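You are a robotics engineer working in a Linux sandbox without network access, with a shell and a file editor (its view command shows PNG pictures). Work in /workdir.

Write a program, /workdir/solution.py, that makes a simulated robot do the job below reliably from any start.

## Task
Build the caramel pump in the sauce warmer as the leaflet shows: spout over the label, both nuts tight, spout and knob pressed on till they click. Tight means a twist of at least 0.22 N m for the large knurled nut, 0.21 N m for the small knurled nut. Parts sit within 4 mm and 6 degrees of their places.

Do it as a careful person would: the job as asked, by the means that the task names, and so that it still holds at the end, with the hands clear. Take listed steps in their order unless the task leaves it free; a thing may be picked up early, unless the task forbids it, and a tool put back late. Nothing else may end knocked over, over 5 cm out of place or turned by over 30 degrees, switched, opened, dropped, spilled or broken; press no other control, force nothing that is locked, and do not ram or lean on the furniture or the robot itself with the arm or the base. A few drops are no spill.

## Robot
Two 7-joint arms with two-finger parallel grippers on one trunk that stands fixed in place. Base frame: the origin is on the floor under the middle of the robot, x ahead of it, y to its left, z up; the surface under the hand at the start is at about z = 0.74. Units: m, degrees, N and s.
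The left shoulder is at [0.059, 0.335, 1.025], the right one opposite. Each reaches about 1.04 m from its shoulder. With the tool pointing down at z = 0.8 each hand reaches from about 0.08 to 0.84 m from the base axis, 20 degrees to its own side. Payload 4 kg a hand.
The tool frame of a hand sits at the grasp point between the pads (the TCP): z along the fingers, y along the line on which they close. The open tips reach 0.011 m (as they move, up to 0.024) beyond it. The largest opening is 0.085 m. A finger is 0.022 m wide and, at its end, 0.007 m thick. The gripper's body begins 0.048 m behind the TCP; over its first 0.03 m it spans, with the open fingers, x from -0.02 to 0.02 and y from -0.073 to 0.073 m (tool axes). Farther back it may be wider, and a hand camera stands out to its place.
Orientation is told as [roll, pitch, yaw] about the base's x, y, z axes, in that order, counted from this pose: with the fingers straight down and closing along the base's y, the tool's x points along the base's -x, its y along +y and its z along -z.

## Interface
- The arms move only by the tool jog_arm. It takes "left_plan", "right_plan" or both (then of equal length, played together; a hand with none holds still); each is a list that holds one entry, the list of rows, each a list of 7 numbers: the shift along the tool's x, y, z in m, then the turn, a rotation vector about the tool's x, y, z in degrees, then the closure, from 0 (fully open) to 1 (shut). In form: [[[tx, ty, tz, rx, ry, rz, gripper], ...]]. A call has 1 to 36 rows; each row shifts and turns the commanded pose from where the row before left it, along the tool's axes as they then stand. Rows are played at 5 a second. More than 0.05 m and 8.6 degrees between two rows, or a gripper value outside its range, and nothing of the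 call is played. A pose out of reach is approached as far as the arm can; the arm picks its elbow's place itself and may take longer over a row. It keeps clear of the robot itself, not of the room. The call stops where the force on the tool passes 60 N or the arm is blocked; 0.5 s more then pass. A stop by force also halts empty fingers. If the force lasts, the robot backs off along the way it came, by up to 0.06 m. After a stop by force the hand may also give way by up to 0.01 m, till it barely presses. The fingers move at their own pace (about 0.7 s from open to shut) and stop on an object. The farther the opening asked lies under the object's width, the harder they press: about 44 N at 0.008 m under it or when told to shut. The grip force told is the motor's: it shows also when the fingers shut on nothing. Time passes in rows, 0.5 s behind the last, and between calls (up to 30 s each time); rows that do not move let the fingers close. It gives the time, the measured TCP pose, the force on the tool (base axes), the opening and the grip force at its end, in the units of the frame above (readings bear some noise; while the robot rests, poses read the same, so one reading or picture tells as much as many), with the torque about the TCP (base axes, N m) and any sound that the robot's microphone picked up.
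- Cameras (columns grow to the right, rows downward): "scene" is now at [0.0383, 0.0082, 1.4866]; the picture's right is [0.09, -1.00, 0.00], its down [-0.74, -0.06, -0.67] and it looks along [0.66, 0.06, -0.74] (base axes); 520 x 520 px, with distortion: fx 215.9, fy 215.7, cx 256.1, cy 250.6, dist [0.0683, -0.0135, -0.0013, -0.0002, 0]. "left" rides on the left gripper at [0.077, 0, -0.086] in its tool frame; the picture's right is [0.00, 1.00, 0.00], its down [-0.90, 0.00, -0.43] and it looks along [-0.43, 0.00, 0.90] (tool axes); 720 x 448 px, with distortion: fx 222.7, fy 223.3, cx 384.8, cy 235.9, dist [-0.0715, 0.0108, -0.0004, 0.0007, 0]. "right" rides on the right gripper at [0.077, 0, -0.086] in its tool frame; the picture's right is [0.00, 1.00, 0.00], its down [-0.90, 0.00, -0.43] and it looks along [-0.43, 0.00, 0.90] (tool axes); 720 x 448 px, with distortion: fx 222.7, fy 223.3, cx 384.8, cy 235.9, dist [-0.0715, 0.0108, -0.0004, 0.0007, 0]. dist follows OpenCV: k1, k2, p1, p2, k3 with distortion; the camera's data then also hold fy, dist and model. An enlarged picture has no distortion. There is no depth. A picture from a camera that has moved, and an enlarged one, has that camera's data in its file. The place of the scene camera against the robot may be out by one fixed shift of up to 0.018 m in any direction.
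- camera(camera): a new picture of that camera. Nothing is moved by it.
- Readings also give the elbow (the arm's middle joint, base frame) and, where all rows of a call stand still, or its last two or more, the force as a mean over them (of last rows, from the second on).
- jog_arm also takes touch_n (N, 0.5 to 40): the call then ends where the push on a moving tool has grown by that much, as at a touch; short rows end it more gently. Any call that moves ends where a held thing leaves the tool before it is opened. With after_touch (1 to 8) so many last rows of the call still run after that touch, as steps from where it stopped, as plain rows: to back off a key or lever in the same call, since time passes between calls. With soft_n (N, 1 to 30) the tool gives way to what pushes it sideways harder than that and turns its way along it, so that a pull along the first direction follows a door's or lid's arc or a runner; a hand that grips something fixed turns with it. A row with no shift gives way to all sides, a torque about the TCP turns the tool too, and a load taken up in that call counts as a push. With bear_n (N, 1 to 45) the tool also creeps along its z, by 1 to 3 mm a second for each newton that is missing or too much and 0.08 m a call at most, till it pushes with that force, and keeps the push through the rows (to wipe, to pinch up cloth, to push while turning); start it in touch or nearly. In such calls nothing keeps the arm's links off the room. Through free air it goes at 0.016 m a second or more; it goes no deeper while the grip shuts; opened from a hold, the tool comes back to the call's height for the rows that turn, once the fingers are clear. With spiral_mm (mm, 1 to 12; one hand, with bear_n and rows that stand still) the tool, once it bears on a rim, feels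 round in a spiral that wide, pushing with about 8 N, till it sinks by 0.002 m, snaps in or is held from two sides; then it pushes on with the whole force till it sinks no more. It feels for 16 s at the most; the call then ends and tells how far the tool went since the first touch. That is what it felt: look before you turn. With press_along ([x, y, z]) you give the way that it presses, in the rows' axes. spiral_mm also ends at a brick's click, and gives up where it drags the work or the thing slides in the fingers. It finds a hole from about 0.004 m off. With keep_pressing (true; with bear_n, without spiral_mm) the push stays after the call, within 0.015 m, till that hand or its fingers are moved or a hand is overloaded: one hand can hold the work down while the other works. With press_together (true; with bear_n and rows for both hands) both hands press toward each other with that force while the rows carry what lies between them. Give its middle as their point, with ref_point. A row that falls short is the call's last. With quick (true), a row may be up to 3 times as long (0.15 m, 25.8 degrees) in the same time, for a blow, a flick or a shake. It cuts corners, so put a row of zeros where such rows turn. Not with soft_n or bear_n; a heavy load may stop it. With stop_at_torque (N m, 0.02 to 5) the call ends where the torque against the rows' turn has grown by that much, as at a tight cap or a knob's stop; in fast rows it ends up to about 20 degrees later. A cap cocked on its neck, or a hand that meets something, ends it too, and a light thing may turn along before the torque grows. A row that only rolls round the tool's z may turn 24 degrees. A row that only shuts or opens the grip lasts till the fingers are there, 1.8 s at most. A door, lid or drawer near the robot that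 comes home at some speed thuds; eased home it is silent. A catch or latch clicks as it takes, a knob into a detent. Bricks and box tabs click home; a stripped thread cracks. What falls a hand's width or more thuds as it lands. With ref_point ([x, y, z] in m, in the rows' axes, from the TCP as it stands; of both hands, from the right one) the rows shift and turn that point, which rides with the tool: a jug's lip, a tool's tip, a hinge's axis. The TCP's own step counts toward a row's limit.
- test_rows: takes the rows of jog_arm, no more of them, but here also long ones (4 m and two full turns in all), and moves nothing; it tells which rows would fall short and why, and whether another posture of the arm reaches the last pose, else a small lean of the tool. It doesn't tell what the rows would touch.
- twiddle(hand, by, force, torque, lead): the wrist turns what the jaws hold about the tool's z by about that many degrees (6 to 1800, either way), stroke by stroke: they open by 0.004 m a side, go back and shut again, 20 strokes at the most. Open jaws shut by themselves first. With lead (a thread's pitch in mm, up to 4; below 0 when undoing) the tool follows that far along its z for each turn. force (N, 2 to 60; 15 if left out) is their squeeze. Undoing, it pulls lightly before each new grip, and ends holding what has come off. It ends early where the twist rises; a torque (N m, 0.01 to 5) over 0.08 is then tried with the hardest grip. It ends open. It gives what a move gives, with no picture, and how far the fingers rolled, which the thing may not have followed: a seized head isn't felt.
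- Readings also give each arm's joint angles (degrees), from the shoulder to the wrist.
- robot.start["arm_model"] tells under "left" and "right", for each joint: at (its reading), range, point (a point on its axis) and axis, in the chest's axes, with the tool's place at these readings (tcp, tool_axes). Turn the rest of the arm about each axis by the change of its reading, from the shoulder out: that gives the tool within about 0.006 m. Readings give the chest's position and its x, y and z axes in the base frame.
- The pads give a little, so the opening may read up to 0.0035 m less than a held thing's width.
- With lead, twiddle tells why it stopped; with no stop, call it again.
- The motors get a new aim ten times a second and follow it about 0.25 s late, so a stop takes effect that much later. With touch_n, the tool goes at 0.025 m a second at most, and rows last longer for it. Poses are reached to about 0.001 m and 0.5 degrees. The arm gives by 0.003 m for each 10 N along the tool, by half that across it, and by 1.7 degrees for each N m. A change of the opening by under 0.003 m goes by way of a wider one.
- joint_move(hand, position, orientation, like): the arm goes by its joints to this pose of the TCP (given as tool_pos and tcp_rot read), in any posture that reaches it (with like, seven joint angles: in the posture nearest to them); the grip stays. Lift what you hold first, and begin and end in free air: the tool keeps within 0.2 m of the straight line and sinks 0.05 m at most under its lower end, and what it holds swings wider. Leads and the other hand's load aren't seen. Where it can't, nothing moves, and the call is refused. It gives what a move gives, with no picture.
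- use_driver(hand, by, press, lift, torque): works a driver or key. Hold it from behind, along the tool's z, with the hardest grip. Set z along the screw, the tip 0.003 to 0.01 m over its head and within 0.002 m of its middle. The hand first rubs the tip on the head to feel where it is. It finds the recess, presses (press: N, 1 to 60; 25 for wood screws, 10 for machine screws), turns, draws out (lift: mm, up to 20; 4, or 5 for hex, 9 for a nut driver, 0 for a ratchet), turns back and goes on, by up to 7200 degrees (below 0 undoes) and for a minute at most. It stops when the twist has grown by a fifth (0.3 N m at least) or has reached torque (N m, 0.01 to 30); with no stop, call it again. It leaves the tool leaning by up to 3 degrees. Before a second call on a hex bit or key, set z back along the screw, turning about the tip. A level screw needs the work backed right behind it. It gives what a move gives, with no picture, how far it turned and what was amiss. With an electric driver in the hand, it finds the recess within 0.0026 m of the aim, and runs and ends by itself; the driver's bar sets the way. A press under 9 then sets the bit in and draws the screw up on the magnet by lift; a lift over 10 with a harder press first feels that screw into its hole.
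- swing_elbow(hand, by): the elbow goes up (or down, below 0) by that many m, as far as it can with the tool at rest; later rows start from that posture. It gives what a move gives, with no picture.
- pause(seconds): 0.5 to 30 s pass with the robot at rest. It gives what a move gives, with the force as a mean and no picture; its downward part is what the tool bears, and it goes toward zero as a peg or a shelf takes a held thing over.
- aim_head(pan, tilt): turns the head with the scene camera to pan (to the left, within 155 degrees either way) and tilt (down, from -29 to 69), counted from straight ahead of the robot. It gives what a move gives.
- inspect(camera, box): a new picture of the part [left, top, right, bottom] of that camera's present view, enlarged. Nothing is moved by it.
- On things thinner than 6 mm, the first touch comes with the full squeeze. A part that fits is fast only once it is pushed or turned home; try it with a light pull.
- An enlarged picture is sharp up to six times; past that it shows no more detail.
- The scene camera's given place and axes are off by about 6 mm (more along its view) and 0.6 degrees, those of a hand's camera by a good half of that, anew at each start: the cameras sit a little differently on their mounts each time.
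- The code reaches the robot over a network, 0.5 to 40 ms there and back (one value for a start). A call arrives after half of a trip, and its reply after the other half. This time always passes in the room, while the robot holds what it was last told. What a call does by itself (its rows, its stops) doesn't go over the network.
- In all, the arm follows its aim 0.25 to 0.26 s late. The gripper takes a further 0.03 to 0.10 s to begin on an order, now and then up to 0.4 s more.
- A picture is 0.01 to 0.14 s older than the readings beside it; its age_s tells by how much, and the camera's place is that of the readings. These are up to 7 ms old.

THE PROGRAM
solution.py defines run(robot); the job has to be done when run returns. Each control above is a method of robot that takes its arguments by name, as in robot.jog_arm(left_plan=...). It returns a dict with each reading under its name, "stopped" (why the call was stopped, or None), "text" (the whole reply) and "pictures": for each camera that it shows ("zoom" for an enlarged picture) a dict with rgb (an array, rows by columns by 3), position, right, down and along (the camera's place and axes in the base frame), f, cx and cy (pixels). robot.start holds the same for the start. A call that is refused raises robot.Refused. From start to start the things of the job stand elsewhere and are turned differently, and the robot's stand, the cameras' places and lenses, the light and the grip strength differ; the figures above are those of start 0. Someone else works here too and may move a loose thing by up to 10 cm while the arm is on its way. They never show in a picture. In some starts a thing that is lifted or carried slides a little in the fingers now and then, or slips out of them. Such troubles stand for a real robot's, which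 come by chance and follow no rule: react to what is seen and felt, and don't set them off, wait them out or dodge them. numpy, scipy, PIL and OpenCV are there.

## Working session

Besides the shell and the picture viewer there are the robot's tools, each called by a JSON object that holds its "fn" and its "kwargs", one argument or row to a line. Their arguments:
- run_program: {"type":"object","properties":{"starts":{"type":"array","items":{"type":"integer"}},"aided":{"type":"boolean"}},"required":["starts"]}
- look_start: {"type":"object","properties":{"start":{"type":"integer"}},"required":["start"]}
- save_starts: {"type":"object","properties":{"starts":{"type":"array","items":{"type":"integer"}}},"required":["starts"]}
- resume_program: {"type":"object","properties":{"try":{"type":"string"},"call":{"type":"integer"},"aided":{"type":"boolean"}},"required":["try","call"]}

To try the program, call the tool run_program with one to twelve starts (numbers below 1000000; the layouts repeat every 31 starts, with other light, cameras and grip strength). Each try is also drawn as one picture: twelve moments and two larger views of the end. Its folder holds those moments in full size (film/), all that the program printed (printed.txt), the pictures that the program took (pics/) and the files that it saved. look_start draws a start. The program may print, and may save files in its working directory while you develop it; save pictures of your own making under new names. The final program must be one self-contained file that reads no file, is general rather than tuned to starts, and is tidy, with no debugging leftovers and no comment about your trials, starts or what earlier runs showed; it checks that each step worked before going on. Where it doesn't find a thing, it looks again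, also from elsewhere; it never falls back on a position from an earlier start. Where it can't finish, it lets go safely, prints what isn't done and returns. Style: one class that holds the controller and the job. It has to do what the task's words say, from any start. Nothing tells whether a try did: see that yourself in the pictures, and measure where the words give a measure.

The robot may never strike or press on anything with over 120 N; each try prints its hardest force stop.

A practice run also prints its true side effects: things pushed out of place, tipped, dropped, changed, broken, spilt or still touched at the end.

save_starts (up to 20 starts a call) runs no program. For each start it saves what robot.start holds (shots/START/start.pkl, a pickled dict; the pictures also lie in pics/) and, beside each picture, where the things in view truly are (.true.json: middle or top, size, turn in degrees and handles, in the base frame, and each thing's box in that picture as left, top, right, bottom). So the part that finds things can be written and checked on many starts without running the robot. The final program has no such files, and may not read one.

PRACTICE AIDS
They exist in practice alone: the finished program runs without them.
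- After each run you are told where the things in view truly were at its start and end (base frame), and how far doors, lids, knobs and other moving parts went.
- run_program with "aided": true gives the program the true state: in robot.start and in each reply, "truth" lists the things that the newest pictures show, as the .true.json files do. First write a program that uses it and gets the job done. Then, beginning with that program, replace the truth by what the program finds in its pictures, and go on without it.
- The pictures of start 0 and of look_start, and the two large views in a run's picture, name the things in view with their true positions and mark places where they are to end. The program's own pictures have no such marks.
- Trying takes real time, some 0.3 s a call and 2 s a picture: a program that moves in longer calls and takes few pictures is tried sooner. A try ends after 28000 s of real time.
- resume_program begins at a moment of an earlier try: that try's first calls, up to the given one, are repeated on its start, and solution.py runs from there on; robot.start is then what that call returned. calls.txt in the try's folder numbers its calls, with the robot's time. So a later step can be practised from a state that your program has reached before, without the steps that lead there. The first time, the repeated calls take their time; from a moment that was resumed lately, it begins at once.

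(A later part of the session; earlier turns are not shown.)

```bash
cd /workdir && sed -n 66,82p src/30_seeing.py; echo ------; cat src/40_finding.py src/50_planning.py
```

```text
        if view.maps is None:
            shades = self.shades(view.rgb) - self.cast[view.hand]
            fits = [1 / (1 + norm((shades - np.float32(middle)) / np.float32(width)) ** 6)
                    for middle, width in COLOURS.values()]
            shades[..., 2] -= np.log(290 - cv2.GaussianBlur(np.float32(view.rgb).mean(2), (0, 0), 0.8))
            shades[..., 2] *= 0.7
            span = 2 * int(0.003 * view.scale) + 1
            disc = cv2.getStructuringElement(cv2.MORPH_ELLIPSE, (span, span))
            glint = cv2.morphologyEx(np.ascontiguousarray(shades[..., 2]), cv2.MORPH_TOPHAT, disc)
            fits += [1 - fits[0], cv2.dilate(np.clip(glint / 0.3 - 0.3, 0, 1) * (1 - fits[0]), disc)]
            dx, dy = (cv2.Sobel(shades, -1, *order, scale=1 / 8) for order in ((1, 0), (0, 1)))
            even, odd, power = (cv2.GaussianBlur(layer, (0, 0), 1.3) for layer in
                                (dot(dy, dy) - dot(dx, dx), -2 * dot(dx, dy), dot(dx, dx) + dot(dy, dy)))
            fits += [0.5 + (even * np.cos(double) + odd * np.sin(double)) / (2 * power + 0.002)
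                     for double in np.arange(DIRECTIONS, dtype=np.float32) * 2 * np.pi / DIRECTIONS]
            view.maps = (200 * np.clip(fits, 0, 1)).astype(np.uint8)
        return view.maps
------

    # ----------------------------------------------------------------------------- finding

    def look(self, hand, points, distance=0.2, slope=0, bearing=0, margin=0.04):
        """A view of these points from that far, that much off the vertical and from that side,
        or from as near to this as the arm can; None if it gets to no such place."""
        target = (points.min(0) + points.max(0)) / 2
        outward = target - SHOULDER * [1, SIDE[hand], 1]
        leans, sides, backs = grid((0, 10, -10, 20, 30), (0, 20, -20, 45, -45), (0, 0.04, 0.08, 0.14)).T
        heading = np.degrees(np.arctan2(outward[1], outward[0])) - SIDE[hand] * bearing + sides
        axes = (turn(heading[:, None] * Z) @ turn(-(slope + 12 + leans)[:, None] * Y)
                @ turn(180 * Z) @ FINGERS_DOWN)
        eyes = target - (distance + backs)[:, None] * (axes @ turn(-12 * Y) @ Z)
        poses = frame(eyes - axes @ CAMERA_MOUNT[:3, 3], axes)
        outer = np.vstack([self.hand_points, self.finger_points(self.gap(hand))])
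        costs = np.abs(leans) / 10 + np.abs(sides) / 40 + backs / 0.03 + self.strain(hand, shifted(poses, 0.02 * Z))
        costs[self.clearance(self.height_map(0.02), place(poses, outer)) < 0.02] = np.inf
        for pose in poses[np.argsort(costs)[:min(4, np.isfinite(costs).sum())]]:
            if self.travel(hand, pose):
                return self.snap(hand, points, margin)
        return None

    def look_either(self, points, *where, **how):
        """The same with the hand in use if the points are near enough, else with the nearer."""
        def far(hand):
            return norm(points.mean(0) - SHOULDER * [1, SIDE[hand], 1]) - 0.1 * (hand == self.active)
        for hand in sorted(HANDS, key=far):
            view = self.look(hand, points, *where, **how)
            if view:
                return [view]
        return []

    def overview(self, shift=0.0):
        """Views of the whole work area from well above the tallest thing."""
        views = []
        for hand, lanes in (('left', (0.42, 0.12)), ('right', (-0.5, -0.2))):
            for y, rows in zip(lanes, ((0.40, 0.62, 0.84), (0.84, 0.62, 0.40))):
                for x in rows:
                    axes = turn((-12 if x < 0.7 else -18) * Y) @ turn(180 * Z) @ FINGERS_DOWN
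                    eye = np.array([min(x, 0.8) - abs(shift) / 2, y + shift, 1.17])
                    if self.travel(hand, frame(eye - axes @ CAMERA_MOUNT[:3, 3], axes)):
                        tile = [x, y, TABLE] + grid((-0.16, 0.16), (-0.24, 0.24), [0])
                        views.append(self.snap(hand, tile, 0))
        return views

    def take_stock(self, names, views):
        """Search the views for each of these things in turn; True if all of them are plain."""
        ratings = []
        for name in names:
            self.things[name].pose = None
        for thing in (self.things[name] for name in names):
            for rests in (thing.rests if thing.may_lie else thing.rests[:1], thing.rests):
                thing.leads = self.search(thing, views, rests)
                thing.rating = thing.leads[0].rating if thing.leads else 0
                if thing.rating > SURE or len(rests) == len(thing.rests):
                    break
            thing.pose = thing.leads[0].pose if thing.leads else None
            ratings.append(thing.rating)
        return min(ratings) > LIKELY

    def calibrate(self, views):
        """Learn how each camera really sits on its hand, from the warmer seen from all round, and
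        return these close views."""
        warmer, taken = self.things['warmer'], []
        for hand, play in (('right', (5, 5, 0.1, 0.05, 0.05, 2)), ('left', (0.2, 0.2, 0.1, 0.05, 0.05, 0.1))):
            top = place(warmer.pose, warmer.edges[:, :3])
            close = [self.look(hand, top, *where, margin=0.012) for where in
                     ((0.2, 0, -75), (0.28, 0, 75), (0.17, 0, 0), (0.22, 38, 55))]
            close = [view for view in close if view]
            if len(close) < 3:
                raise RuntimeError('the warmer could not be seen from close by')
            own = close + [view for view in views if view.hand == hand]
            for reach in (8 * MM, 3 * MM, 1.5 * MM):
                warmer.pose = self.fit(warmer, warmer.pose, own, play, reach, calibrate=True)
            if self.rate(warmer, warmer.pose[None], close)[0] < 0.25:
                raise RuntimeError('the warmer was not recognised')
            taken += close
        return taken

    def find_label(self, views):
        """Turn the warmer's frame so that its label is at the low end of x."""
        warmer, shares = self.things['warmer'], []
        label = grid([-101], range(-40, 41, 8), range(25, 56, 6)) * MM
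        ends = [warmer.pose, warmer.pose @ frame(rotation=turn(180 * Z))]
        for pose in ends:
            points, brown = place(pose, label), []
            for view in views:
                if dot(self.camera(view)[:3, 3] - points[0], pose[:3, 0]) < -0.05:
                    pixels = self.project(view, points[self.unhidden(warmer, view, points)])[0].astype(int)
                    brown += list(self.maps(view)[CHANNELS.index('brown'), pixels[:, 1], pixels[:, 0]] / 200)
            shares.append(np.mean(brown) if brown else 0.15)
        warmer.pose = ends[np.argmax(shares)]

    def survey(self):
        """Find the table, the furniture on it and all parts."""
        for hand in HANDS:
            self.park(hand, afresh=True)
        for shift in (0.0, 0.07, -0.07):
            views = self.overview(shift)
            for hand in HANDS:
                self.balance(hand, [view for view in views if view.hand == hand])
            self.find_table(views)
            if self.take_stock(('leaflet', 'warmer'), views):
                break
        else:
            raise RuntimeError('the warmer and its leaflet were not found')
        self.take_stock(('well', 'body'), views)
        close = self.calibrate(views)
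        self.find_label(views + close)
        for view in views:
            view.maps, view.explained = None, set()
        self.take_stock([name for name in self.things if name != 'warmer'], views)
        for thing in self.things.values():
            if thing.sites and (thing.rating < SURE or thing.name in BALLS):
                self.locate(thing)

    def study(self, thing, pose):
        """Look closely at a place where a thing seems to be; the lead that this gives, if any."""
        for _ in range(2):
            thing.pose, points = pose, place(pose, thing.points)
            views = self.look_either(points, 0.17 + 0.4 * thing.size)
            if not views:
                return None
            self.explain(views[0], thing)
            best = self.lead(thing, self.fit(thing, pose, views, self.resting_play(pose), 3 * MM), views)
            if best.rating < SURE or thing.dropped:
                best = max([best, *self.search(thing, views, near=pose[:3, 3])], key=lambda lead: lead.worth)
            pose = best.pose
            if best.rating < FAINT or norm(place(pose, thing.points).mean(0) - points.mean(0)) < 0.015:
                break
        if best.rating < FAINT:
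            return None
        thing.pose, points = pose, place(pose, thing.points)
        around = -self.clearance(self.height_map(0.1 * thing.size, [thing.name]), points * [1, 1, 0])
        if thing.name not in BALLS and (
                max(around, points[:, 2].min()) > TABLE + 0.004 or best.rating < LIKELY):
            views += self.look_either(points, 0.17 + 0.4 * thing.size, 30, 60)
            self.explain(views[-1], thing)
            best = self.lead(thing, self.fit(thing, pose, views, self.resting_play(pose)), views)
            tilted = self.leaning(thing, pose, views)
            best = tilted if tilted.rating > 1.12 * best.rating and self.leans(thing, tilted.pose) else best
        best.views = views
        return best

    @staticmethod
    def leans(thing, pose):
        return min(between(pose[2, :3], rest[2, :3]) for rest in thing.rests) > 3

    def clues(self, thing):
        """Poses at which to look for a thing: where it was, near there, and then anywhere."""
        if thing.pose is not None:
            thing.last_seen = place(thing.pose, thing.centre[None])[0]
            yield thing.pose
        if thing.last_seen is not None:
            area = thing.last_seen * [1, 1, 0] + grid((-0.13, 0.13), (-0.13, 0.13), [TABLE])
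            views = self.look_either(area, 0.4)
            thing.leads = self.search(thing, views)[:2] + thing.leads
        for shift in (None, 0.07, -0.07):
            if shift:
                loose = [name for name in self.things if name not in ('warmer', 'leaflet', *self.built)]
                self.take_stock(loose, self.overview(shift))
            for _ in range(min(len(thing.leads), 6)):
                lead = thing.leads.pop(0)
                if lead.rating > FAINT:
                    yield lead.pose

    def locate(self, thing):
        """Make sure of where a loose thing lies. A doubtful sighting counts only when no better
        one turns up."""
        tried, best = [], None
        for pose in self.clues(thing):
            centre = place(pose, thing.centre[None])[0]
            if all(norm(centre - earlier) > 0.008 for earlier in tried):
                tried.append(centre)
                lead, thing.pose = self.study(thing, pose), None
                if lead and (best is None or lead.rating > best.rating):
                    best = lead
                if best and best.rating > thing.enough:
                    break
        if best is None:
            thing.pose = None
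            raise RuntimeError(f'the {thing.name} was not found')
        thing.pose, thing.views, thing.leads, thing.dropped = best.pose, best.views, [], False
        thing.enough = min(LIKELY, 0.8 * best.rating)

    # ---------------------------------------------------------------------------- planning

    def strain(self, hand, poses):
        """How awkward these tool poses are for an arm; infinite out of its reach."""
        joints, within = self.joints(hand, poses)
        cost = ((np.maximum(35 - joints[..., 3], 0) / 15) ** 2 + (joints[..., 6] / 130) ** 4
                + (np.maximum(joints[..., 5] - 95, 0) / 15) ** 2 + (joints[..., 4] / 100) ** 2
                + (np.maximum(joints[..., 0] - 35, 0) / 20) ** 2 + (np.maximum(28 - joints[..., 5], 0) / 10) ** 2)
        return np.where(within, cost, np.inf)

    def stop(self, thing, choices, pose, rise, reach=None):
        """A pose where a thing is taken or left: the tool's poses for all its turns and grasps
        there, and their cost for each hand as far as the arm and the bare table decide it."""
        tools = pose @ thing.turns[:, None] @ choices.poses
        lowest = tools[..., 2, 3] + np.einsum('kgi,gni->kgn', tools[..., 2, :3], choices.corners).min(-1)
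        possible = (lowest > TABLE + 0.9 * MM) & (tools[..., 2, 2] < 0.2)
        tool, approach = tools[possible], np.broadcast_to(choices.approaches, possible.shape)[possible]
        costs = np.full((2, *possible.shape), np.inf)
        for cost, hand in zip(costs, HANDS):
            needed = [tool, shifted(tool, rise * Z), shifted(backed(tool, approach), 0.025 * Z)]
            cost[possible] = np.max([self.strain(hand, poses) for poses in needed + ([reach(tool)] if reach else [])], 0)
            cost[possible] += (between(tool[:, :3, 2], -Z) / 28) ** 2
            for failed_hand, failed in self.failed_grasps:
                alike = (norm(tools[..., :3, 3] - failed[:3, 3]) < 0.012) & (dot(tools[..., :3, :3], failed[:3, :3]).min(-1) > 0.95)
                cost += 5 * alike * (hand == failed_hand)
        return SimpleNamespace(pose=pose, tools=tools, costs=costs, checked=False)

    def check_room(self, stop, choices, maps):
        """Add to a stop's costs for what stands in the hand's way there."""
        stop.checked = True
        turns, grips = np.nonzero(np.isfinite(stop.costs).any(0))
        for opening in np.unique(choices.openings[grips]):
            chosen = np.flatnonzero(choices.openings[grips] == opening)
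            width = choices.grasps[grips[chosen[0]]].site.width
            fingers = np.float32(np.vstack([self.finger_points(opening), self.finger_points(width)[::3]]))
            for part in np.array_split(chosen, len(chosen) // 300 + 1):
                tools, way = stop.tools[turns[part], grips[part]], choices.approaches[grips[part]]
                tools = np.float32([backed(tools, share * way) for share in (0, 0.4, 1)])
                tips = self.clearance(maps, place(tools, fingers)).min(1) < 0.8 * MM
                hand = self.clearance(maps, place(tools[::2], np.float32(self.hand_points))).min(1) < 2 * MM
                cost = [12, 8, 3, 1] @ tips[1:] + [12, 8, 3] @ hand[2:]
                stop.costs[:, turns[part], grips[part]] += np.where(tips[0] | hand[1], np.inf, cost)

    def room_maps(self, thing):
        """Height maps of all else, from one that lets the fingers brush by to a roomy one."""
        maps = [self.height_map(margin * MM, [thing.name]) for margin in (0, 1, 3, 7)]
        return np.array([cv2.erode(maps[0], np.ones((3, 3))), *maps])

    def free_spots(self, thing):
        """Bare places on the table: near the thing, between the arms and before each arm."""
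        bare = self.height_map(0, [thing.name])[::10, ::10] < TABLE + MM
        spots = MAP_CORNER + 0.01 * np.argwhere(bare)
        room = np.minimum(distance_transform_edt(bare)[bare] * 0.01, self.inside_table(spots) + 0.02)
        room -= 0.5 * thing.size
        wishes = (thing.pose[:2, 3], (0.38, 0), (0.48, 0.25), (0.48, -0.25))
        return [spots[np.argmin(norm(spots - wish) - 3 * np.minimum(room, 0.075) + (room < 0.025))] for wish in wishes]

    @staticmethod
    def choices(thing):
        """A thing's grasps as arrays, with the corners of the hand that may come lowest in each."""
        if thing.choices is None:
            found = grasps(thing)
            openings = np.array([grasp.site.opening for grasp in found])
            corners = {spot.opening: np.vstack([surface(solid, 1) for solid in finger_solids(spot.opening)
                                                + finger_solids(spot.width)[::5] + HAND_SOLIDS[::3]])
                       for spot in thing.sites}
            thing.choices = SimpleNamespace(
                grasps=found, openings=openings, corners=np.array([corners[opening] for opening in openings]),
                poses=np.array([grasp.pose for grasp in found]), costs=np.array([grasp.cost for grasp in found]),
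                approaches=np.array([grasp.approach for grasp in found]),
                pinches=np.array([grasp.site.pinch for grasp in found]))
        return thing.choices

    def plan(self, thing, goal=None, rise=0.0):
        """The next move that brings a thing to the goal, or else to a bare place: straight there
        if a grasp suits both ends, or first to the table to be taken anew."""
        choices = self.choices(thing)
        maps = self.room_maps(thing)
        stops = [self.stop(thing, choices, thing.pose, 0.05)]
        if goal is not None:
            stops.append(self.stop(thing, choices, goal, rise))
            stops[1].costs[..., choices.pinches] = np.inf
        first_relay = len(stops)
        while True:
            ends = np.full(len(stops), np.inf)
            ends[1:2 if goal is not None else None] = 0
            costs = np.array([stop.costs.min(1) for stop in stops])
            costs[first_relay:] += np.array([2 * norm(stop.pose[:2, 3] - thing.pose[:2, 3])
                                             for stop in stops[first_relay:]]).reshape(-1, 1, 1)
            values, switch = ends, np.array([[0.7 * (hand != self.active)] for hand in HANDS])
            for _ in range(4):
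                arrivals = costs + values[:, None, None]
                totals = costs + arrivals.min(0) + choices.costs + RELAY_COST
                values = np.minimum(ends, totals.min((1, 2)))
            totals[0] += switch
            path, moves = [0], []
            while np.isfinite(values[0]) and ends[path[-1]] and len(path) < 6:
                moves.append(np.unravel_index(totals[path[-1]].argmin(), totals.shape[1:]))
                path.append(arrivals[:, moves[-1][0], moves[-1][1]].argmin())
            unchecked = [stops[index] for index in path if not stops[index].checked]
            for stop in unchecked:
                self.check_room(stop, choices, maps)
            if unchecked:
                continue
            if len(stops) > first_relay or values[0] < 3 * RELAY_COST:
                break
            for spot in self.free_spots(thing):
                for rest in thing.rests:
                    sweep = 360 / (thing.symmetry if abs(rest[2, 2]) > 0.99 else 1)
                    stops += [self.stop(thing, choices, frame([*spot, TABLE], turn(yaw * Z)) @ rest, 0.05)
                              for yaw in np.arange(0, sweep, 45)]
        if not moves:
            raise RuntimeError(f'no grasp was found that takes the {thing.name} to its place')
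        hand, index = moves[0]
        take, leave = (thing.turns[stops[i].costs[hand, :, index].argmin()] @ choices.poses[index] for i in path[:2])
        return SimpleNamespace(hand=HANDS[hand], grasp=choices.grasps[index], take=take, leave=leave,
                               end=stops[path[1]].pose, final=not ends[path[1]])
```

```bash
cd /workdir && cat src/60_handling.py src/70_job.py; echo -----; cat dev/log.py; cat dev/mk.sh
```

```text
    # ---------------------------------------------------------------------------- handling

    def pick(self, thing, move):
        """Take a thing as planned, after a last look, and lift it."""
        hand, grasp, spot = move.hand, move.grasp, move.grasp.site
        self.opening[hand] = spot.opening
        if not self.travel(hand, backed(thing.pose @ move.take, grasp.approach)):
            self.failed_grasps.append((hand, thing.pose @ move.take))
            return False
        view = self.snap(hand, place(thing.pose, thing.points))
        self.explain(view, thing)
        pose = self.fit(thing, thing.pose, [view] + thing.views, self.resting_play(thing.pose))
        if self.share_seen(thing, pose, view) > 0.5 and self.rate(thing, pose[None], [view])[0] < FAINT:
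            print(f'The {thing.name} is no longer where it was.')
            self.follow(hand, [backed(self.aim[hand], 0.02)])
            return False
        thing.pose, tool = pose, pose @ move.take
        reached = (self.settle(hand, backed(tool, grasp.approach), 1.2 * MM)
                   and self.follow(hand, [backed(tool, 3 * MM)], step=0.005, touch_n=6)
                   and self.settle(hand, tool))
        asked = spot.width - 3.5 * MM if spot.pinch else 0
        thing.least_gap = max(spot.width - 4 * MM, asked + 0.5 * MM)
        if reached:
            self.set_fingers(hand, asked)
        if not reached or not thing.least_gap < self.gap(hand) < spot.width + 3 * MM:
            if not (reached and self.tell_balls_apart(thing, self.gap(hand))):
                print(f'The fingers did not close on the {thing.name}.')
                self.failed_grasps.append((hand, tool))
            self.set_fingers(hand, spot.opening)
            self.follow(hand, [backed(tool, grasp.approach)], step=0.01)
            return False
        move.origin = tool @ np.linalg.inv(move.leave)
        missed = (np.linalg.inv(self.pose(hand)) @ tool)[:3, 3] * [1, 0, 1]
        thing.grip, thing.pose, self.held = frame(missed) @ np.linalg.inv(move.leave), None, thing
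        return self.follow(hand, [shifted(tool, 0.02 * Z)], step=0.01)

    def tell_balls_apart(self, thing, width):
        """Let the balls change names if the one between the fingers has the other's width."""
        for other in (self.things[name] for name in BALLS if thing.name in BALLS):
            if other is not thing and other.name not in self.built and abs(width - other.size) < 2 * MM:
                thing.pose, other.pose = other.pose, thing.pose
                return True
        return False

    def share_seen(self, thing, pose, view):
        points, shown = outline(thing, place(np.linalg.inv(pose), self.camera(view)[None, :3, 3]))
        return self.unhidden(thing, view, place(pose, points[shown])).mean()

    def tool_for(self, pose, height):
        """The tool's pose that holds the held thing in this pose, but with its origin that high."""
        return shifted(pose, (height - pose[2, 3]) * Z) @ np.linalg.inv(self.held.grip)

    def held_height(self, hand):
        return (self.pose(hand) @ self.held.grip)[2, 3]

    def let_go(self, move):
        hand, thing, self.held = move.hand, self.held, None
        thing.pose, self.aim[hand] = self.pose(hand) @ thing.grip, self.pose(hand)
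        self.set_fingers(hand, move.grasp.site.opening)
        self.follow(hand, [backed(self.aim[hand], move.grasp.approach)], step=0.01)

    def set_down(self, move, pose):
        """Stand the held thing in this pose, lowering it until it touches."""
        hand, thing, height = move.hand, self.held, pose[2, 3]
        if not self.travel(hand, self.tool_for(pose, height + 0.025)):
            return False
        if self.follow(hand, [self.tool_for(pose, height + 0.008)], step=0.005, touch_n=3):
            self.follow(hand, [self.tool_for(pose, height - 0.006)], step=0.002, touch_n=3)
        if not self.held:
            return False
        self.let_go(move)
        thing.pose = shifted(pose, (thing.pose - pose)[:3, 3] * [1, 1, 0])
        return True

    def bear(self, hand, force, rows):
        """Let the held thing creep straight down until it pushes with that force."""
        return self.follow(hand, [], still=rows, bear_n=force, press_along=(-self.aim[hand][2, :3]).tolist())

    def insert(self, move, step):
        """Bring the held thing over its seat and put it in; try again if it catches on the rim."""
        hand, thing, seat = move.hand, self.held, self.seat(step)
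        over_rod = step.part in OVER_THE_ROD
        top = self.rod_tip()[2] if over_rod else step.entry
        if not self.travel(hand, self.tool_for(seat, top + 0.02)):
            self.failed_grasps.append((hand, move.end @ move.leave))
            return False
        for nudge in ((0, 0, 0), (1, 1, 0), (-1, -1, 0), (1, -1, 0), (-1, 1, 0)):
            pose = shifted(seat, np.array(nudge) * 1.1 * MM)
            if self.lower(hand, step, pose, over_rod):
                self.let_go(move)
                return True
            if not self.held:
                return False
            print(f'The {thing.name} did not go in.')
            if not self.follow(hand, [shifted(self.pose(hand), (top + 0.015 - self.held_height(hand)) * Z)], step=0.008):
                return False
        return False

    def lower(self, hand, step, pose, over_rod):
        """One try at putting the held thing in; True if it got to where it is to be let go."""
        if over_rod:
            tip = self.rod_tip()
            threaded = shifted(pose, (tip - pose[:3, 3]) * [1, 1, 0] * (step.part == 'large nut'))
            if not (self.settle(hand, self.tool_for(threaded, tip[2] + 0.006))
                    and self.follow(hand, [self.tool_for(threaded, step.entry + 0.012)], step=0.005, touch_n=5)):
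                return False
        if not (self.follow(hand, [self.tool_for(pose, step.entry + 0.006)], step=0.005, touch_n=4)
                and self.settle(hand, self.tool_for(pose, step.entry + 0.003), 0.45 * MM)):
            return False
        if step.seat < step.release:
            self.follow(hand, [self.tool_for(pose, step.release + MM)], step=0.003, touch_n=3)
            return self.held and self.held_height(hand) < step.release + 0.005
        self.snapped = False
        for force in (5, 8, 14, 20) if step.pressed else (5, 7, 7):
            before = self.held_height(hand)
            self.bear(hand, force, int(np.clip((before - step.seat) / 0.0028 + 5, 8, 28)))
            if not self.held:
                return False
            height = self.held_height(hand)
            if self.snapped if step.pressed else abs(height - step.seat) < 0.0025:
                return True
            if height < step.seat - 0.005 or (height > step.entry - 0.003 and force > 5):
                return False
        return height < step.seat + 0.01 and not step.pressed

    def bring(self, thing, step=None):
        """One move of a thing toward its seat, or out of the way; True once it is there."""
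        self.locate(thing)
        goal, rise = None, 0
        if step and not self.leans(thing, thing.pose):
            goal = shifted(self.seat(step), (step.release - step.seat) * Z)
            rise = (self.rod_tip()[2] if step.part in OVER_THE_ROD else step.entry) + 0.025 - step.release
        move = self.plan(thing, goal, rise)
        try:
            if not self.pick(thing, move):
                return False
            if goal is not None and move.final:
                return self.insert(move, step)
            return self.set_down(move, move.end) and not step
        finally:
            if self.held and not self.set_down(move, move.origin) and self.held:
                self.follow(move.hand, [self.tool_for(self.pose(move.hand) @ thing.grip, TABLE)], step=0.005, touch_n=3)
                if self.held:
                    self.let_go(move)

    # ----------------------------------------------------------------------------- the job

    def rod_tip(self):
        return place(self.things['plunger'].pose, 88 * MM * Z[None])[0]

    def seat(self, step):
        """The pose in which a part is to end."""
        base = self.things[step.base].pose
        if step.base == 'plunger':
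            origin = self.rod_tip()
        else:
            origin = place(base, np.array([[step.offset, 0, step.entry - base[2, 3]]]))[0]
        lengthwise = (base if step.base in ('well', 'body') else self.things['warmer'].pose)[:3, 0]
        lengthwise = lengthwise * np.sign(dot(lengthwise, self.things['warmer'].pose[:3, 0]))
        return frame([*origin[:2], step.seat], turn(np.degrees(np.arctan2(lengthwise[1], lengthwise[0])) * Z))

    def clear(self, support):
        """Take away whatever loose part lies on or in a thing."""
        for thing in self.others(support):
            if not thing.sites or thing.name in self.built or support.pose is None:
                continue
            foot = place(thing.pose, thing.centre[None])[0] * [1, 1, 0]
            rest = [name for name in self.things if name != support.name]
            over = -self.clearance(self.height_map(0, rest), foot[None]) > TABLE + MM
            if over and place(thing.pose, thing.points)[:, 2].min() > TABLE + 0.005:
                if not any(self.bring(thing) for _ in range(6)):
                    raise RuntimeError(f'the {thing.name} could not be taken off the {support.name}')

    def review(self, step, height):
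        """Look at the pump from above and from the side; True if the step's part is that high."""
        thing, seat = self.things[step.part], self.seat(step)
        seat[2, 3] = height
        thing.pose = seat
        target = place(seat, thing.points)
        target[:, 2] = np.maximum(target[:, 2], TABLE + 0.08)
        views = sum((self.look_either(target, 0.17 + 0.3 * thing.size, *side, margin=0.06)
                     for side in ((0, 0), (40, 55))), [])
        for view in views:
            self.maps(view)[CHANNELS.index('table')] = 200
        for name in {later.base for later in STEPS[STEPS.index(step) + 1:]} & {*self.built} - {step.part}:
            base, sway = self.things[name], 1.5 if name == 'plunger' else 0.1
            base.pose = self.fit(base, base.pose, views, (1, 1, 0.1, sway, sway, 0.7), 2.5 * MM, np.zeros(3))
        if thing.name in (*BALLS, 'spring'):
            self.rate(thing, seat[None], views[:1])
            return True
        poses = np.array([self.fit(thing, shifted(seat, rise * MM * Z), views, (1.2, 1.2, 0.1, 0.1, 0.1, 2))
                          for rise in (0, 6, 10, 14)])
        ratings = self.rate(thing, poses, views) * [1.1, 1, 1, 1]
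        thing.pose = poses[0 if step.pressed else ratings.argmax()]
        return step.pressed or (ratings.argmax() == 0 and ratings[0] > 0.2)

    def tighten(self, step):
        """Screw a nut down until the twist is reached."""
        nut = self.things[step.part]
        choices, seat = self.choices(nut), self.seat(step)

        def upright(tools):
            axes = turn(swing(tools[..., :3, 2], -Z)) @ tools[..., :3, :3]
            return frame(seat[:3, 3] + (fingertip(nut.sites[0].width) + 2 * MM) * Z, axes)

        stop = self.stop(nut, choices, seat, 0, upright)
        self.check_room(stop, choices, self.room_maps(nut))
        costs = stop.costs + choices.costs + np.array([0.7 * (hand != self.active) for hand in HANDS])[:, None, None]
        if np.isinf(costs.min()):
            raise RuntimeError(f'no hand reaches the {nut.name} from above')
        side, which, index = np.unravel_index(costs.argmin(), costs.shape)
        hand, grasp, tool = HANDS[side], choices.grasps[index], stop.tools[which, index]
        self.opening[hand] = grasp.site.opening
        if not self.travel(hand, backed(tool, grasp.approach)):
            self.failed_grasps.append((hand, tool))
            return False
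        tight = False
        if self.follow(hand, [backed(tool, 0.004)], step=0.005, touch_n=6) and self.settle(hand, upright(tool)):
            roll = self.readings[f'{hand}_joint angles'][6]
            for _ in range(4):
                tight = 'rose to the torque' in str(self.call(
                    'twiddle', hand=hand, by=1800, lead=NUT_PITCH, torque=NUT_TORQUE)['stopped'])
                self.aim[hand] = self.pose(hand)
                if tight:
                    break
                self.settle(hand, frame(upright(tool)[:3, 3] - 3 * MM * Z, self.aim[hand][:3, :3]), 2 * MM)
            rolled = SIDE[hand] * (self.readings[f'{hand}_joint angles'][6] - roll)
            self.follow(hand, [upright(tool) @ frame(rotation=turn(angle * Z)) for angle in spread(rolled, 0, 8)])
        self.follow(hand, [backed(tool, 0.004), backed(tool, grasp.approach)], step=0.008)
        return tight and self.review(step, NUT_TIGHT)

    def install(self, step):
        thing = self.things[step.part]
        self.clear(thing)
        for _ in range(10):
            if self.bring(thing, step):
                if self.review(step, step.seat):
                    break
                print(f'The {thing.name} does not sit in its place.')
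        else:
            raise RuntimeError(f'the {thing.name} would not go into its place')
        self.built.append(thing.name)
        self.failed_grasps = []

    def build(self):
        undone = [step.part for step in STEPS]
        try:
            self.survey()
            self.clear(self.things['warmer'])
            for step in STEPS:
                self.install(step)
                if 'nut' in step.part and not any(self.tighten(step) for _ in range(3)):
                    raise RuntimeError(f'the {step.part} did not come tight')
                undone.remove(step.part)
            print('The pump is built.')
        except (RuntimeError, self.robot.Refused) as trouble:
            print(f'Stopped, as {trouble}. Not done: {", ".join(undone)}.')
        if self.active:
            self.park(self.active)


def run(robot):
    PumpBuilder(robot).build()
-----


# ======================================================================= development wrapper
import sys,pickle,time,traceback,os
np.set_printoptions(suppress=True,precision=1,linewidth=200)
TN={'well':'sauce well','body':'pump body','large ball':'large valve ball','small ball':'small valve ball','spring':'pump spring','plunger':'pump plunger','cover':'pump cover','first collar':'portion collar','second collar':'portion collar','large nut':'large knurled nut','small nut':'small knurled nut','spout':'pump spout','knob':'brown pump knob','drying board':'drying board','leaflet':'leaflet'}
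CFG={}
class Done(Exception): pass
class Dev(PumpBuilder):
    peeked=None;n=0;truth=();nv=0;depth=0
    def say(s,*a): print(f'{s.n} {s.readings["time_s"]:.0f}s',*a)
    def call(s,control,**k):
        s.n+=1
        if s.readings['time_s']>CFG.get('limit',1400): raise Done
        r=super().call(control,**k)
        if r.get('truth'): s.truth=r['truth']
        if control!='inspect' and (r.get('stopped') or r.get('heard') or any('reach' in x for x in r)):
            s.say('  !',control,{a:b for a,b in k.items() if 'plan' not in a and a!='press_along'},str(r.get('stopped'))[:90],r.get('heard') or '',[x for x in r if 'reach' in x] or '',sys._getframe(2).f_code.co_name)
        s.trace.write(repr((s.n,control,sys._getframe(2).f_code.co_name,{a:b for a,b in k.items() if 'plan' not in a},{a:b for a,b in r.items() if a in('time_s','stopped','heard') or s.active and a.startswith(s.active)}))+'\n')
        return r
    def err(s,t,pose=None):
        pose=t.pose if pose is None else pose
        l=[x for x in s.truth if x['name']==TN.get(t.name)]
        if pose is None or not l: return '-'
        c=place(pose,t.centre[None])[0];x=min(l,key=lambda x:norm(c-x['centre']))
        o=f"err{(c-x['centre'])*1e3} tilt {between(pose[:3,2],Z):.1f}/{x['tilt']}"
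        if t.name in('well','body','cover'): o+=f" yaw{(np.degrees(np.arctan2(pose[1,0],pose[0,0]))-x['yaw'])%180-90:.1f}"
        return o
    def snap(s,hand,points,margin=0.03):
        v=super().snap(hand,points,margin);s.nv+=1
        tag=[];f=sys._getframe(1)
        while f and len(tag)<5: tag.append(f.f_code.co_name);f=f.f_back
        d={k:x for k,x in vars(v).items() if k not in('rgb','maps','sharp')}
        pickle.dump(dict(n=s.n,tag=tag,view=d,png=cv2.imencode('.png',v.sharp)[1],poses={n:t.pose for n,t in s.things.items()},held=s.held and s.held.name,grip=s.held and s.held.grip,
            tool=s.pose(hand),mount_error=dict(s.mount_error),cast=dict(s.cast),truth=s.truth,built=list(s.built),points=points.mean(0),sides=s.table_sides),s.dump);s.dump.flush()
        return v
    def take_stock(s,names,views):
        ok=super().take_stock(names,views)
        if len(names)>2 or not ok: s.say('stock',' '.join(f"{n[0]+n[-3:]}:{100*s.things[n].rating:.0f}" for n in names))
        return ok
    def calibrate(s,views):
        out=super().calibrate(views);w=s.things['warmer'].pose
        s.say('calib',w[:3,3]*1e3,angles(w[:3,:3]),*[f"{e[:3,3]*1e3}{angles(e[:3,:3])*10}" for e in s.mount_error.values()]);return out
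    def study(s,t,pose):
        ok=super().study(t,pose)
        s.say('study',t.name,bool(ok),*((f'{ok.rating:.2f} v{len(ok.views)} moved {norm(place(ok.pose-pose,t.centre[None])[0])*1e3:.0f}',s.err(t,ok.pose)) if ok else (pose[:3,3]*1e3,s.err(t,pose))));return ok
    def plan(s,t,goal=None,rise=0.):
        t0=time.process_time();m=super().plan(t,goal,rise);a,b=t.pose@m.take,m.end@m.leave
        s.say('plan',t.name,m.hand,'final' if m.final else 'relay',m.end[:3,3]*1e3,f'tilt {between(a[:3,2],-Z):.0f}>{between(b[:3,2],-Z):.0f} pad',m.grasp.site.centre*1e3,f'{time.process_time()-t0:.0f}s');return m
    def pick(s,t,m):
        ok=super().pick(t,m);s.say('pick',t.name,ok,f'gap {s.gap(m.hand)*1e3:.1f}','');return ok
    def insert(s,m,step):
        s.m=m;return super().insert(m,step)
    def lower(s,hand,step,pose,over_rod):
        if CFG.get('peek',1) and s.peeked is not s.held.grip:
            t=s.held;s.peeked=t.grip;s.snap(hand,place(s.pose(hand)@t.grip,t.points));s.say('inhand',s.err(t,s.pose(hand)@t.grip))
        ok=super().lower(hand,step,pose,over_rod);s.say('lower',step.part,ok,f'h-seat {(s.held_height(hand)-step.seat)*1e3:.1f}' if s.held else 'lost',s.readings[hand+'_wrist_force']);return ok
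    def rate(s,*a):
        s.last_ratings=super().rate(*a);return s.last_ratings
    def set_down(s,m,pose):
        ok=super().set_down(m,pose);s.say('set_down',ok);return ok
    def review(s,step,h):
        s.last_ratings=0*Z;ok=super().review(step,h);t=s.things[step.part]
        s.say('review',t.name,ok,(s.last_ratings[:6]*100).round(),s.err(t),*[f'|{n} {s.err(s.things[n])}' for n in('body','plunger') if n in s.built]);return ok
    def travel(s,hand,goal):
        ok=super().travel(hand,goal)
        if not ok: s.say('  travel failed',sys._getframe(1).f_code.co_name,hand,goal[:3,3]*1e3,s.joints(hand,goal)[0].round(),s.readings[hand+'_joint angles'])
        return ok
    def survey(s):
        if 'resume' not in CFG: return super().survey()
        d=pickle.load(open(CFG['resume'],'rb'))
        for n,x in d.pop('things').items(): vars(s.things[n]).update(x)
        vars(s).update(d);s.skip=list(s.built)
    skip=()
    def install(s,step):
        if step.part in s.skip: return
        d={k:v for k,v in vars(s).items() if k in('aim','opening','lens','mount_error','cast','table_sides','built','active','n')}
        d['things']={n:{k:getattr(t,k) for k in('pose','last_seen','leads','enough','may_lie')} for n,t in s.things.items()}
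        pickle.dump(d,open(f'state_{s.n}.pkl','wb'));s.say('=====',step.part,f'cpu {time.process_time()-s.t0:.0f}')
        if step.part==CFG.get('until'): raise Done
        if step.part=='small ball' and CFG.get('peek',1):
            for st in STEPS[2:4]:
                p=place(s.seat(st),s.things[st.part].points);p[:,2]=TABLE+.08;s.look_either(p,.175,margin=.06)
        super().install(step)
    def tighten(s,step):
        if step.part in s.skip: return True
        ok=super().tighten(step);s.say('tighten',ok);return ok
def run(robot):
    out=sys.stdout;sys.stdout=open('log.txt','w',buffering=1)
    c=Dev(robot);c.dump=open('views.pk','wb');c.trace=open('trace.txt','w',buffering=1);c.t0=time.process_time()
    try: c.build()
    except Done: pass
    except Exception: traceback.print_exc(file=sys.stdout)
    c.say('end',f'cpu {time.process_time()-c.t0:.0f}',c.nv,'pics');sys.stdout=out
    print(open('log.txt').read()[-200:])
#!/bin/bash
# usage: mk.sh "CFG=dict(...)" [extra.py]
cd /workdir; cat src/*.py dev/log.py $2 > solution.py; echo "$1" >> solution.py; python3 -c "import ast;ast.parse(open('solution.py').read())"
```

```bash
cd /workdir && cat dev/pk.py dev/mock.py dev/an.sh dev/g2.py dev/g1.py; ls runs | tail -30
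```

```text
import sys,time,numpy as np,cv2
sys.path.insert(0,'/workdir/dev')
from data import *
src=''.join(open(f).read() for f in sorted(glob.glob('/workdir/src/*.py')))
open('/tmp/sol.py','w').write(src);exec(compile(src,'/tmp/sol.py','exec'),globals())
np.set_printoptions(suppress=True,precision=2,linewidth=200)
def bare():
    c=PumpBuilder.__new__(PumpBuilder);c.mount_error={h:np.eye(4) for h in HANDS};c.cast={};c.held=None
    c.things={t.name:t for t in catalogue()};return c
def mkview(c,v):
    T=v['tool'];h=v['hand']
    if isinstance(T,dict): T=frame(*T[h])
    c.pose=lambda h:T;c.gap=lambda h:v.get('gap',v.get('opening'))
    return c.view(h,v,v.get("distance",0.43))
def survey_views(c,run):
    vs,T=load(run);views=[mkview(c,v) for v in vs]
    for h in HANDS: c.balance(h,[v for v in views if v.hand==h])
    c.find_table(views)
    if os.path.exists(run+'/mount.pkl'): c.mount_error=pickle.load(open(run+'/mount.pkl','rb'))
    return views,T
def draw(c,view,things=None,scale=1):
    im=cv2.resize(view.rgb[:,:,::-1],None,fx=scale,fy=scale,interpolation=cv2.INTER_CUBIC)
    for t in things or c.things.values():
        if t.pose is None: continue
        P,_=c.visible_edges(t,t.pose,view)
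        for u in (c.project(view,P)[0]+.5)*scale-.5: cv2.circle(im,tuple(int(round(x*8)) for x in u),6,(0,0,255),-1,cv2.LINE_AA,3)
    return im
def mont(ims,cols,f='/workdir/v/m.png',sc=1):
    ims=[cv2.resize(i,None,fx=sc,fy=sc,interpolation=cv2.INTER_AREA) for i in ims]
    while len(ims)%cols: ims.append(0*ims[0])
    cv2.imwrite(f,np.vstack([np.hstack(ims[i:i+cols]) for i in range(0,len(ims),cols)]))
TN={'well':'sauce well','body':'pump body','large ball':'large valve ball','small ball':'small valve ball','spring':'pump spring','plunger':'pump plunger','cover':'pump cover','first collar':'portion collar','second collar':'portion collar','large nut':'large knurled nut','small nut':'small knurled nut','spout':'pump spout','knob':'brown pump knob','drying board':'drying board','leaflet':'leaflet'}
def centre(t,pose): return place(pose,((t.points.min(0)+t.points.max(0))/2)[None])[0]
def err(t,pose,T):
    l=[x for x in T if x['name']==TN.get(t.name)]
    if not l: return None
    return min((centre(t,pose)-x['centre'] for x in l),key=norm)*1e3

def rows_for(c,t,view,reach):
    cam=c.camera(view);P,sh=outline(t,place(np.linalg.inv(t.pose),cam[None,:3,3]));L=P[0];P=place(t.pose,L);Tn=t.edges[:,3:6]@t.pose[:3,:3].T
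    sh=sh[0]&c.unhidden(t,view,P)&(norm(np.cross(Tn,unit(P-cam[:3,3])))>.25);idx=np.flatnonzero(sh)
    if len(idx)<4: return None
    P,Tn=P[sh],Tn[sh];px=c.project(view,P)[0];n=unit(c.project(view,P+1e-4*Tn)[0]-px)[:,::-1]*[1,-1]
    rays=(P-cam[:3,3])@cam[:3,:3];d=rays[:,2];w=max(2.5,reach*view.focal/d.mean());off,st=c.edge_offsets(view,px,n,w)
    pull=np.c_[n*view.focal,-dot(n,px-view.centre)]/d[:,None]
    return SimpleNamespace(idx=idx,L=L[sh],P=P,off=off,w=st/(1+(2.5*off/w)**2),pull=pull,rays=rays,push=pull@cam[:3,:3].T,sc=view.focal/d.mean())

def records(run):
    out=[];f=open(glob.glob(f'/workdir/runs/{run}')[0]+'/views.pk','rb')
    while True:
        try: out.append(SimpleNamespace(**pickle.load(f)))
        except EOFError: return out
def rview(r):
    v=SimpleNamespace(**r.view);v.sharp=cv2.imdecode(r.png,1);v.maps=None;v.explained=set()
    v.rgb=cv2.resize(v.sharp,None,fx=1/v.zoom,fy=1/v.zoom,interpolation=cv2.INTER_AREA);return v
def state(r,c=None):
    c=c or bare();c.mount_error=dict(r.mount_error);c.cast=dict(r.cast);c.table_sides=r.sides;c.built=list(r.built)
    for n,p in r.poses.items(): c.things[n].pose=p
    c.held=r.held and c.things[r.held]
    if c.held: c.held.grip=r.grip
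    return c
def sharp(c,view,things=(),crop=None,half=150,scale=1):
    im=cv2.resize(view.sharp[:,:,::-1],None,fx=scale,fy=scale,interpolation=cv2.INTER_CUBIC);k=view.zoom*scale
    for t in things:
        if t.pose is None: continue
        for u in (c.project(view,c.visible_edges(t,t.pose,view)[0])[0]+.5)*k-.5: cv2.circle(im,tuple(int(round(x*8)) for x in u),6,(0,0,255),-1,cv2.LINE_AA,3)
    if crop is None: return cv2.resize(im,(720,450)) if scale==1 and im.shape[:2]!=(450,720) else im
    u,w=np.clip((c.project(view,np.array(crop)[None])[0][0]+.5)*k,0,np.array(im.shape[1::-1])).astype(int)
    return cv2.copyMakeBorder(im,half,half,half,half,0)[w:w+2*half,u:u+2*half]
def tru(r,n,near=None):
    l=[x for x in r.truth if x['name']==TN.get(n)]
    return (min(l,key=lambda x:norm(np.array(x['centre'])-near)) if near is not None else l[0]) if l else None
"""Kinematic stand-in: perfect perception, checks reach and collisions. usage: mock.py [-v] [-drop SEED] layouts"""
from pk import *
import traceback,warnings;warnings.simplefilter('ignore')
LAY=pickle.load(open('/workdir/dev/layouts.pkl','rb'))
V='-v' in sys.argv
DROP=int(sys.argv[sys.argv.index('-drop')+1]) if '-drop' in sys.argv else 0
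class Rob:
    class Refused(Exception): pass
    def __init__(s):
        s.T={h:frame((0.33,0.56*SIDE[h],1.08),turn(180*Z)@FINGERS_DOWN) for h in HANDS};s.g={h:0.085 for h in HANDS};s.t=0;s.calls=0;s.pics=0
        s.roll={h:0 for h in HANDS};s.c=None;s.notes=[];s.start=dict(s.read(),pictures={h:{} for h in HANDS})
    def read(s,stopped=None,**k):
        d=dict(stopped=stopped,time_s=s.t,**k)
        for h in HANDS:
            d[h+'_tool_pos']=s.T[h][:3,3].tolist();d[h+'_tcp_rot']=Rotation.from_matrix(s.T[h][:3,:3]@FINGERS_DOWN).as_euler('xyz',degrees=True).tolist()
            d[h+'_opening']=s.g[h];j=PumpBuilder.joints(None,h,s.T[h])[0];j[6]+=360*round((s.roll[h]-j[6])/360);s.roll[h]=j[6];d[h+'_joint angles']=j.tolist()
        return d
    def note(s,x):
        if x not in s.notes: s.notes.append(x)
    def joint_move(s,hand,position,orientation,like):
        s.T[hand]=frame(position,Rotation.from_euler('xyz',orientation,degrees=True).as_matrix()@FINGERS_DOWN);s.t+=6;s.roll[hand]=like[6];s.note('jm') if s.t>20 else 0;return s.read()
    def twiddle(s,hand,**k):
        s.t+=100;return s.read('the twist at the wrist rose to the torque asked for')
    def jog_arm(s,left_plan=None,right_plan=None,touch_n=None,bear_n=None,press_along=None):
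        h='left' if left_plan else 'right';rows=np.array((left_plan or right_plan)[0]);c=s.c;s.calls+=1;s.t+=.5
        assert 1<=len(rows)<=36 and norm(rows[:,:3]).max()<=.05 and norm(rows[:,3:6]).max()<=8.6
        if bear_n:
            s.t+=len(rows)*.2;d=min(c.held_height(h)-c.step.seat,len(rows)*.0028);s.T[h]=shifted(s.T[h],-d*Z);return s.read(heard='snap' if c.held_height(h)-d<c.step.seat+1e-4 and c.step.pressed else None)
        for r in rows:
            T=s.T[h]@frame(r[:3],turn(r[3:6]));s.t+=.2 if not touch_n else max(.2,norm(r[:3])/.025)
            j=c.joints(h,T)[0];j[6]+=360*round((s.roll[h]-j[6])/360);s.roll[h]=j[6]
            if j[3]<1 or j[3]>147 or j[5]>119 or abs(j[6])>172: s.note(f'REACH {c.doing} {h} {j.round()} {sys._getframe(4).f_code.co_name} {sys._getframe(5).f_code.co_name} {T[:3,3]}');return s.read(**{'out of reach':1})
            if c.held and touch_n and place(T@c.held.grip,c.held.points)[:,2].min()<TABLE-1e-4: return s.read('touch')
            s.T[h]=T;want=0.085*(1-r[6])
            if not c.held: s.g[h]=max(want,c.move.grasp.site.width) if c.move and want<c.move.grasp.site.width and sys._getframe(3).f_code.co_name=='set_fingers' else want
            pts=place(T,np.vstack([c.hand_points,c.finger_points(s.g[h])]))
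            if pts[:,2].min()<TABLE: s.note(f'TABLE {c.doing}')
            for n,p in c.truth.items():
                t=c.things[n]
                if t is c.held or norm(p[:2,3]-T[:2,3])>t.size+.25: continue
                if distance_to(moved(t.solids,p),pts).min()<=0 and not (n==c.doing and want<t.size+.01): s.note(f'HIT {n} by hand, doing {c.doing}')
                if c.held and not (touch_n or norm(r[:3])<.0101) and distance_to(moved(t.solids,p),place(T@c.held.grip,c.held.points)).min()<=0: s.note(f'HIT {n} by {c.held.name}')
            if c.held and DROP and c.held.name not in c.lost and T[2,3]>c.move.origin[2,3]+.05 and c.rng.random()<.1:
                c.lost.add(c.held.name);c.truth[c.held.name]=c.somewhere(c.held,T[:2,3],True);s.g[h]=0;return s.read('the held thing left the tool')
        return s.read()
class M(PumpBuilder):
    doing='survey';move=None
    def somewhere(s,t,near,any_rest=False):
        while True:
            rest=t.rests[s.rng.integers(len(t.rests)) if any_rest else 0]
            p=frame([*(near+s.rng.uniform(-.13,.13,2)),TABLE],turn(s.rng.uniform(0,360)*Z))@rest;P=place(p,t.points)
            if all(distance_to(moved(s.things[n].solids,q),np.vstack([P,P*[1,1,0]+[0,0,TABLE+.002]])).min()>.012 for n,q in s.truth.items() if n!=t.name) and P[:,0].min()>.3 and P[:,0].max()<.93: return p
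    def snap(s,h,points,margin=0): s.robot.pics+=1;return SimpleNamespace(hand=h)
    def survey(s):
        s.table_sides=ConvexHull(grid((.27,1.0),(-.72,.6))).equations
        s.overview()
        for n,t in s.things.items(): t.pose=s.truth[n].copy()
        s.calibrate([])
    def take_stock(s,names,views):
        for n in names: s.things[n].pose=s.truth[n].copy();s.things[n].leads=s.search(s.things[n],0)
    def search(s,t,views,rests=None,near=None): return [s.lead(t,s.truth[t.name].copy(),0)]
    def lead(s,t,p,v): return SimpleNamespace(pose=p,rating=1,worth=1)
    def leaning(s,t,p,v): return s.lead(t,p,v)
    def fit(s,t,pose,*a,**k): return pose
    def rate(s,t,poses,*a):
        if t.name not in s.truth or s.step and s.step.part==t.name and s.reviewing: return 1-norm(poses[:,:3,3]-poses[0,:3,3])
        return np.ones(len(poses))
    reviewing=False;step=None
    def review(s,step,h):
        s.reviewing=True;r=super().review(step,h);s.reviewing=False;s.truth[step.part]=s.things[step.part].pose.copy();return r
    def explain(s,*a): pass
    def maps(s,v): return [0]
    def share_seen(s,*a): return 1
    def install(s,step): s.step=step;super().install(step)
    def tighten(s,step):
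        r=super().tighten(step)
        if not r: s.robot.note('tighten failed')
        return r
    def plan(s,t,goal=None,rise=0.):
        s.doing=t.name;t0=time.process_time()
        try: m=s.move=super().plan(t,goal,rise)
        except RuntimeError:
            ch=s.choices(t);maps=s.room_maps(t)
            for nm,p,r in(('start',t.pose,.05),('goal',goal,rise)):
                if p is None: continue
                st=s.stop(t,ch,p,r);i,j=np.nonzero(np.isfinite(st.costs).any(0));T=st.tools[i,j];n0=len(i);o=[]
                if n0:
                    F=s.finger_points(ch.openings[j].min())
                    for TT in(T,backed(T,ch.approaches[j])): o+=[s.clearance(maps[0],place(TT,F))>.8*MM,s.clearance(maps[1],place(TT,s.hand_points))>3*MM]
                s.check_room(st,ch,maps);print('DIAG',t.name,nm,n0,[int(x.sum()) for x in o],np.isfinite(st.costs).sum((1,2)))
            raise
        s.plan_t+=time.process_time()-t0
        a,b=t.pose@m.take,m.end@m.leave
        s.log.append(f"{t.name[0]+t.name[-3:]}:{m.hand[0]}{between(a[:3,2],-Z):.0f}>{between(b[:3,2],-Z):.0f}{'p' if m.grasp.site.pinch else ''}{'' if m.final and goal is not None else '*'}")
        if V: print(t.name,m.hand,t.pose[:3,3],m.end[:3,3],m.final,s.joints(m.hand,a)[0].round(),s.joints(m.hand,b)[0].round(),m.grasp.site.centre*1e3,m.grasp.cost)
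        return m
    def let_go(s,m):
        t=s.held;s.truth[t.name]=s.pose(m.hand)@t.grip;super().let_go(m)
    def travel(s,h,goal):
        r=super().travel(h,goal)
        if not r: s.robot.note(f'no travel {s.doing} {sys._getframe(1).f_code.co_name}')
        return r
def layout(k):
    P=dict(LAY[k])
    for r in RUNS:
        if int(r.split('start')[-1])%31==k: P['warmer']=pickle.load(open(r+'/poses.pkl','rb'))['warmer']
    P['warmer'][0,3]=np.clip(P['warmer'][0,3],.61,.66)
    P.setdefault('leaflet',frame(P['warmer'][:3,3]+[.235,.27,0]))
    return P
args=[a for i,a in enumerate(sys.argv[1:]) if a[0]!='-' and sys.argv[i]!='-drop']
for k in map(int,args) if args else range(31):
    r=Rob();c=M(r);r.c=c;c.truth=layout(k);c.log=[];c.plan_t=0;c.lost=set();c.rng=np.random.default_rng(k+100*DROP)
    for n,t in c.things.items():
        if n not in c.truth: c.truth[n]=c.somewhere(t,np.array([.6,-.3]))
    t0=time.process_time()
    import io,contextlib;buf=io.StringIO()
    try:
        with contextlib.redirect_stdout(sys.stdout if V else buf): c.build()
    except Exception: traceback.print_exc()
    msg=[l for l in buf.getvalue().splitlines() if 'slipped' not in l and 'is built' not in l]
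    print(k,' '.join(c.log),f'| {r.t:.0f}s {r.calls}c {r.pics}p plan{c.plan_t:.0f}s',msg or '',r.notes or '',flush=True)
#!/bin/bash
# anomalies of a batch
for d in /workdir/runs/$1_*; do echo "## ${d##*/}"; grep -v "^[0-9]* [0-9]*s \(=====\|calib\|inhand\|end\|stock\)" $d/log.txt | grep -v "thud  set_fingers\|snap  bear\|rose to the torque\|set_down True\|tighten True\|pick .* True\|lower .* True\|review .* True\|plan .* final\|study .* True 0\.[6-9][0-9] v1 moved [0-3] \|pump is built\|asked; the.*set_down\|plan spout .* relay\|did not go in" | sed 's/stopped in row \([0-9]*\) (.* hand): the force on the tool changed by as much as was asked; the/touch r\1/' | cut -c1-170 | head -${2:-14}; done
from pk import *
def load_state(run,name):
    r=records(run)[-1];c=state(r);c.failed_grasps=[];c.active='right'
    c.hand_points=np.vstack([surface(s,.016) for s in HAND_SOLIDS]);return c,c.things[name]
if __name__=='__main__':
  for run,name in (('025_start44','spout'),('025_start51','plunger'),('025_start45','small ball')):
    c,t=load_state(run,name);ch=c.choices(t);print(run,name,t.pose[:3,3],t.pose[:3,0],t.pose[:3,2],c.things['warmer'].pose[:3,3])
    tools=t.pose@t.turns[:,None]@ch.poses
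    lowest=tools[...,2,3]+np.einsum('kgi,gni->kgn',tools[...,2,:3],ch.corners).min(-1)
    ok=(lowest>TABLE+.9*MM)&(tools[...,2,2]<.2);T=tools[ok];print(' above table',ok.sum(),'tilts',np.unique(between(T[:,:3,2],-Z).round()))
    for h in HANDS:
        j,w=c.joints(h,T);print(' ',h,'within',w.sum(),'best elbow',np.sort(j[:,3])[-3:],[np.isfinite(c.strain(h,p)).sum() for p in(T,shifted(T,.05*Z),shifted(backed(T,.03),.025*Z))])
    st=c.stop(t,ch,t.pose,.05);i,j=np.nonzero(np.isfinite(st.costs).any(0));T=st.tools[i,j];maps=c.room_maps(t)
    for o in np.unique(ch.openings[j]):
        m=ch.openings[j]==o;print('  opening',o,m.sum(),np.sort(c.clearance(maps[0],place(T[m],c.finger_points(o))))[-3:]*1e3)
import sys;sys.argv=sys.argv[:1]+['--none']
src_=open('/workdir/dev/mock.py').read();exec(src_[:src_.index('args=[')])
for k,name in((2,'large ball'),(14,'large ball'),(16,'first collar'),(16,'second collar'),(20,'plunger')):
    r=Rob();c=M(r);P=layout(k)
    for n,p in P.items(): c.things[n].pose=p
    t=c.things[name];ch=c.choices(t);print(k,name,(t.pose[:3,3]-P['warmer'][:3,3])*1e3,P['warmer'][:3,3],t.pose[:3,2],len(ch.grasps),ch.pinches.sum())
    st=c.stop(t,ch,t.pose,.05);i,j=np.nonzero(np.isfinite(st.costs).any(0));T=st.tools[i,j];maps=c.room_maps(t)
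    solids=[s for n,p in P.items() if n!=name for s in moved(c.things[n].solids,p)]
    for o in np.unique(ch.openings):
        m=ch.openings[j]==o;F=c.finger_points(o);cl=c.clearance(maps[0],place(T[m],F));d=distance_to(solids,place(T[m],F)).min(1)
        print('  opening',o,m.sum(),'best map clearance',np.sort(cl)[-3:]*1e3,'best true distance',np.sort(d)[-3:]*1e3,(d>0).sum())
020_start39
020_start43
020_start45
020_start46
020_start5
020_start65
021_start0
021_start22
021_start3
021_start5
022_start14
022_start45
023_start14
023_start45
024_start0
024_start22
024_start3
024_start5
025_start0
025_start3
025_start32
025_start33
025_start36
025_start39
025_start44
025_start45
025_start47
025_start51
025_start53
025_start60
```

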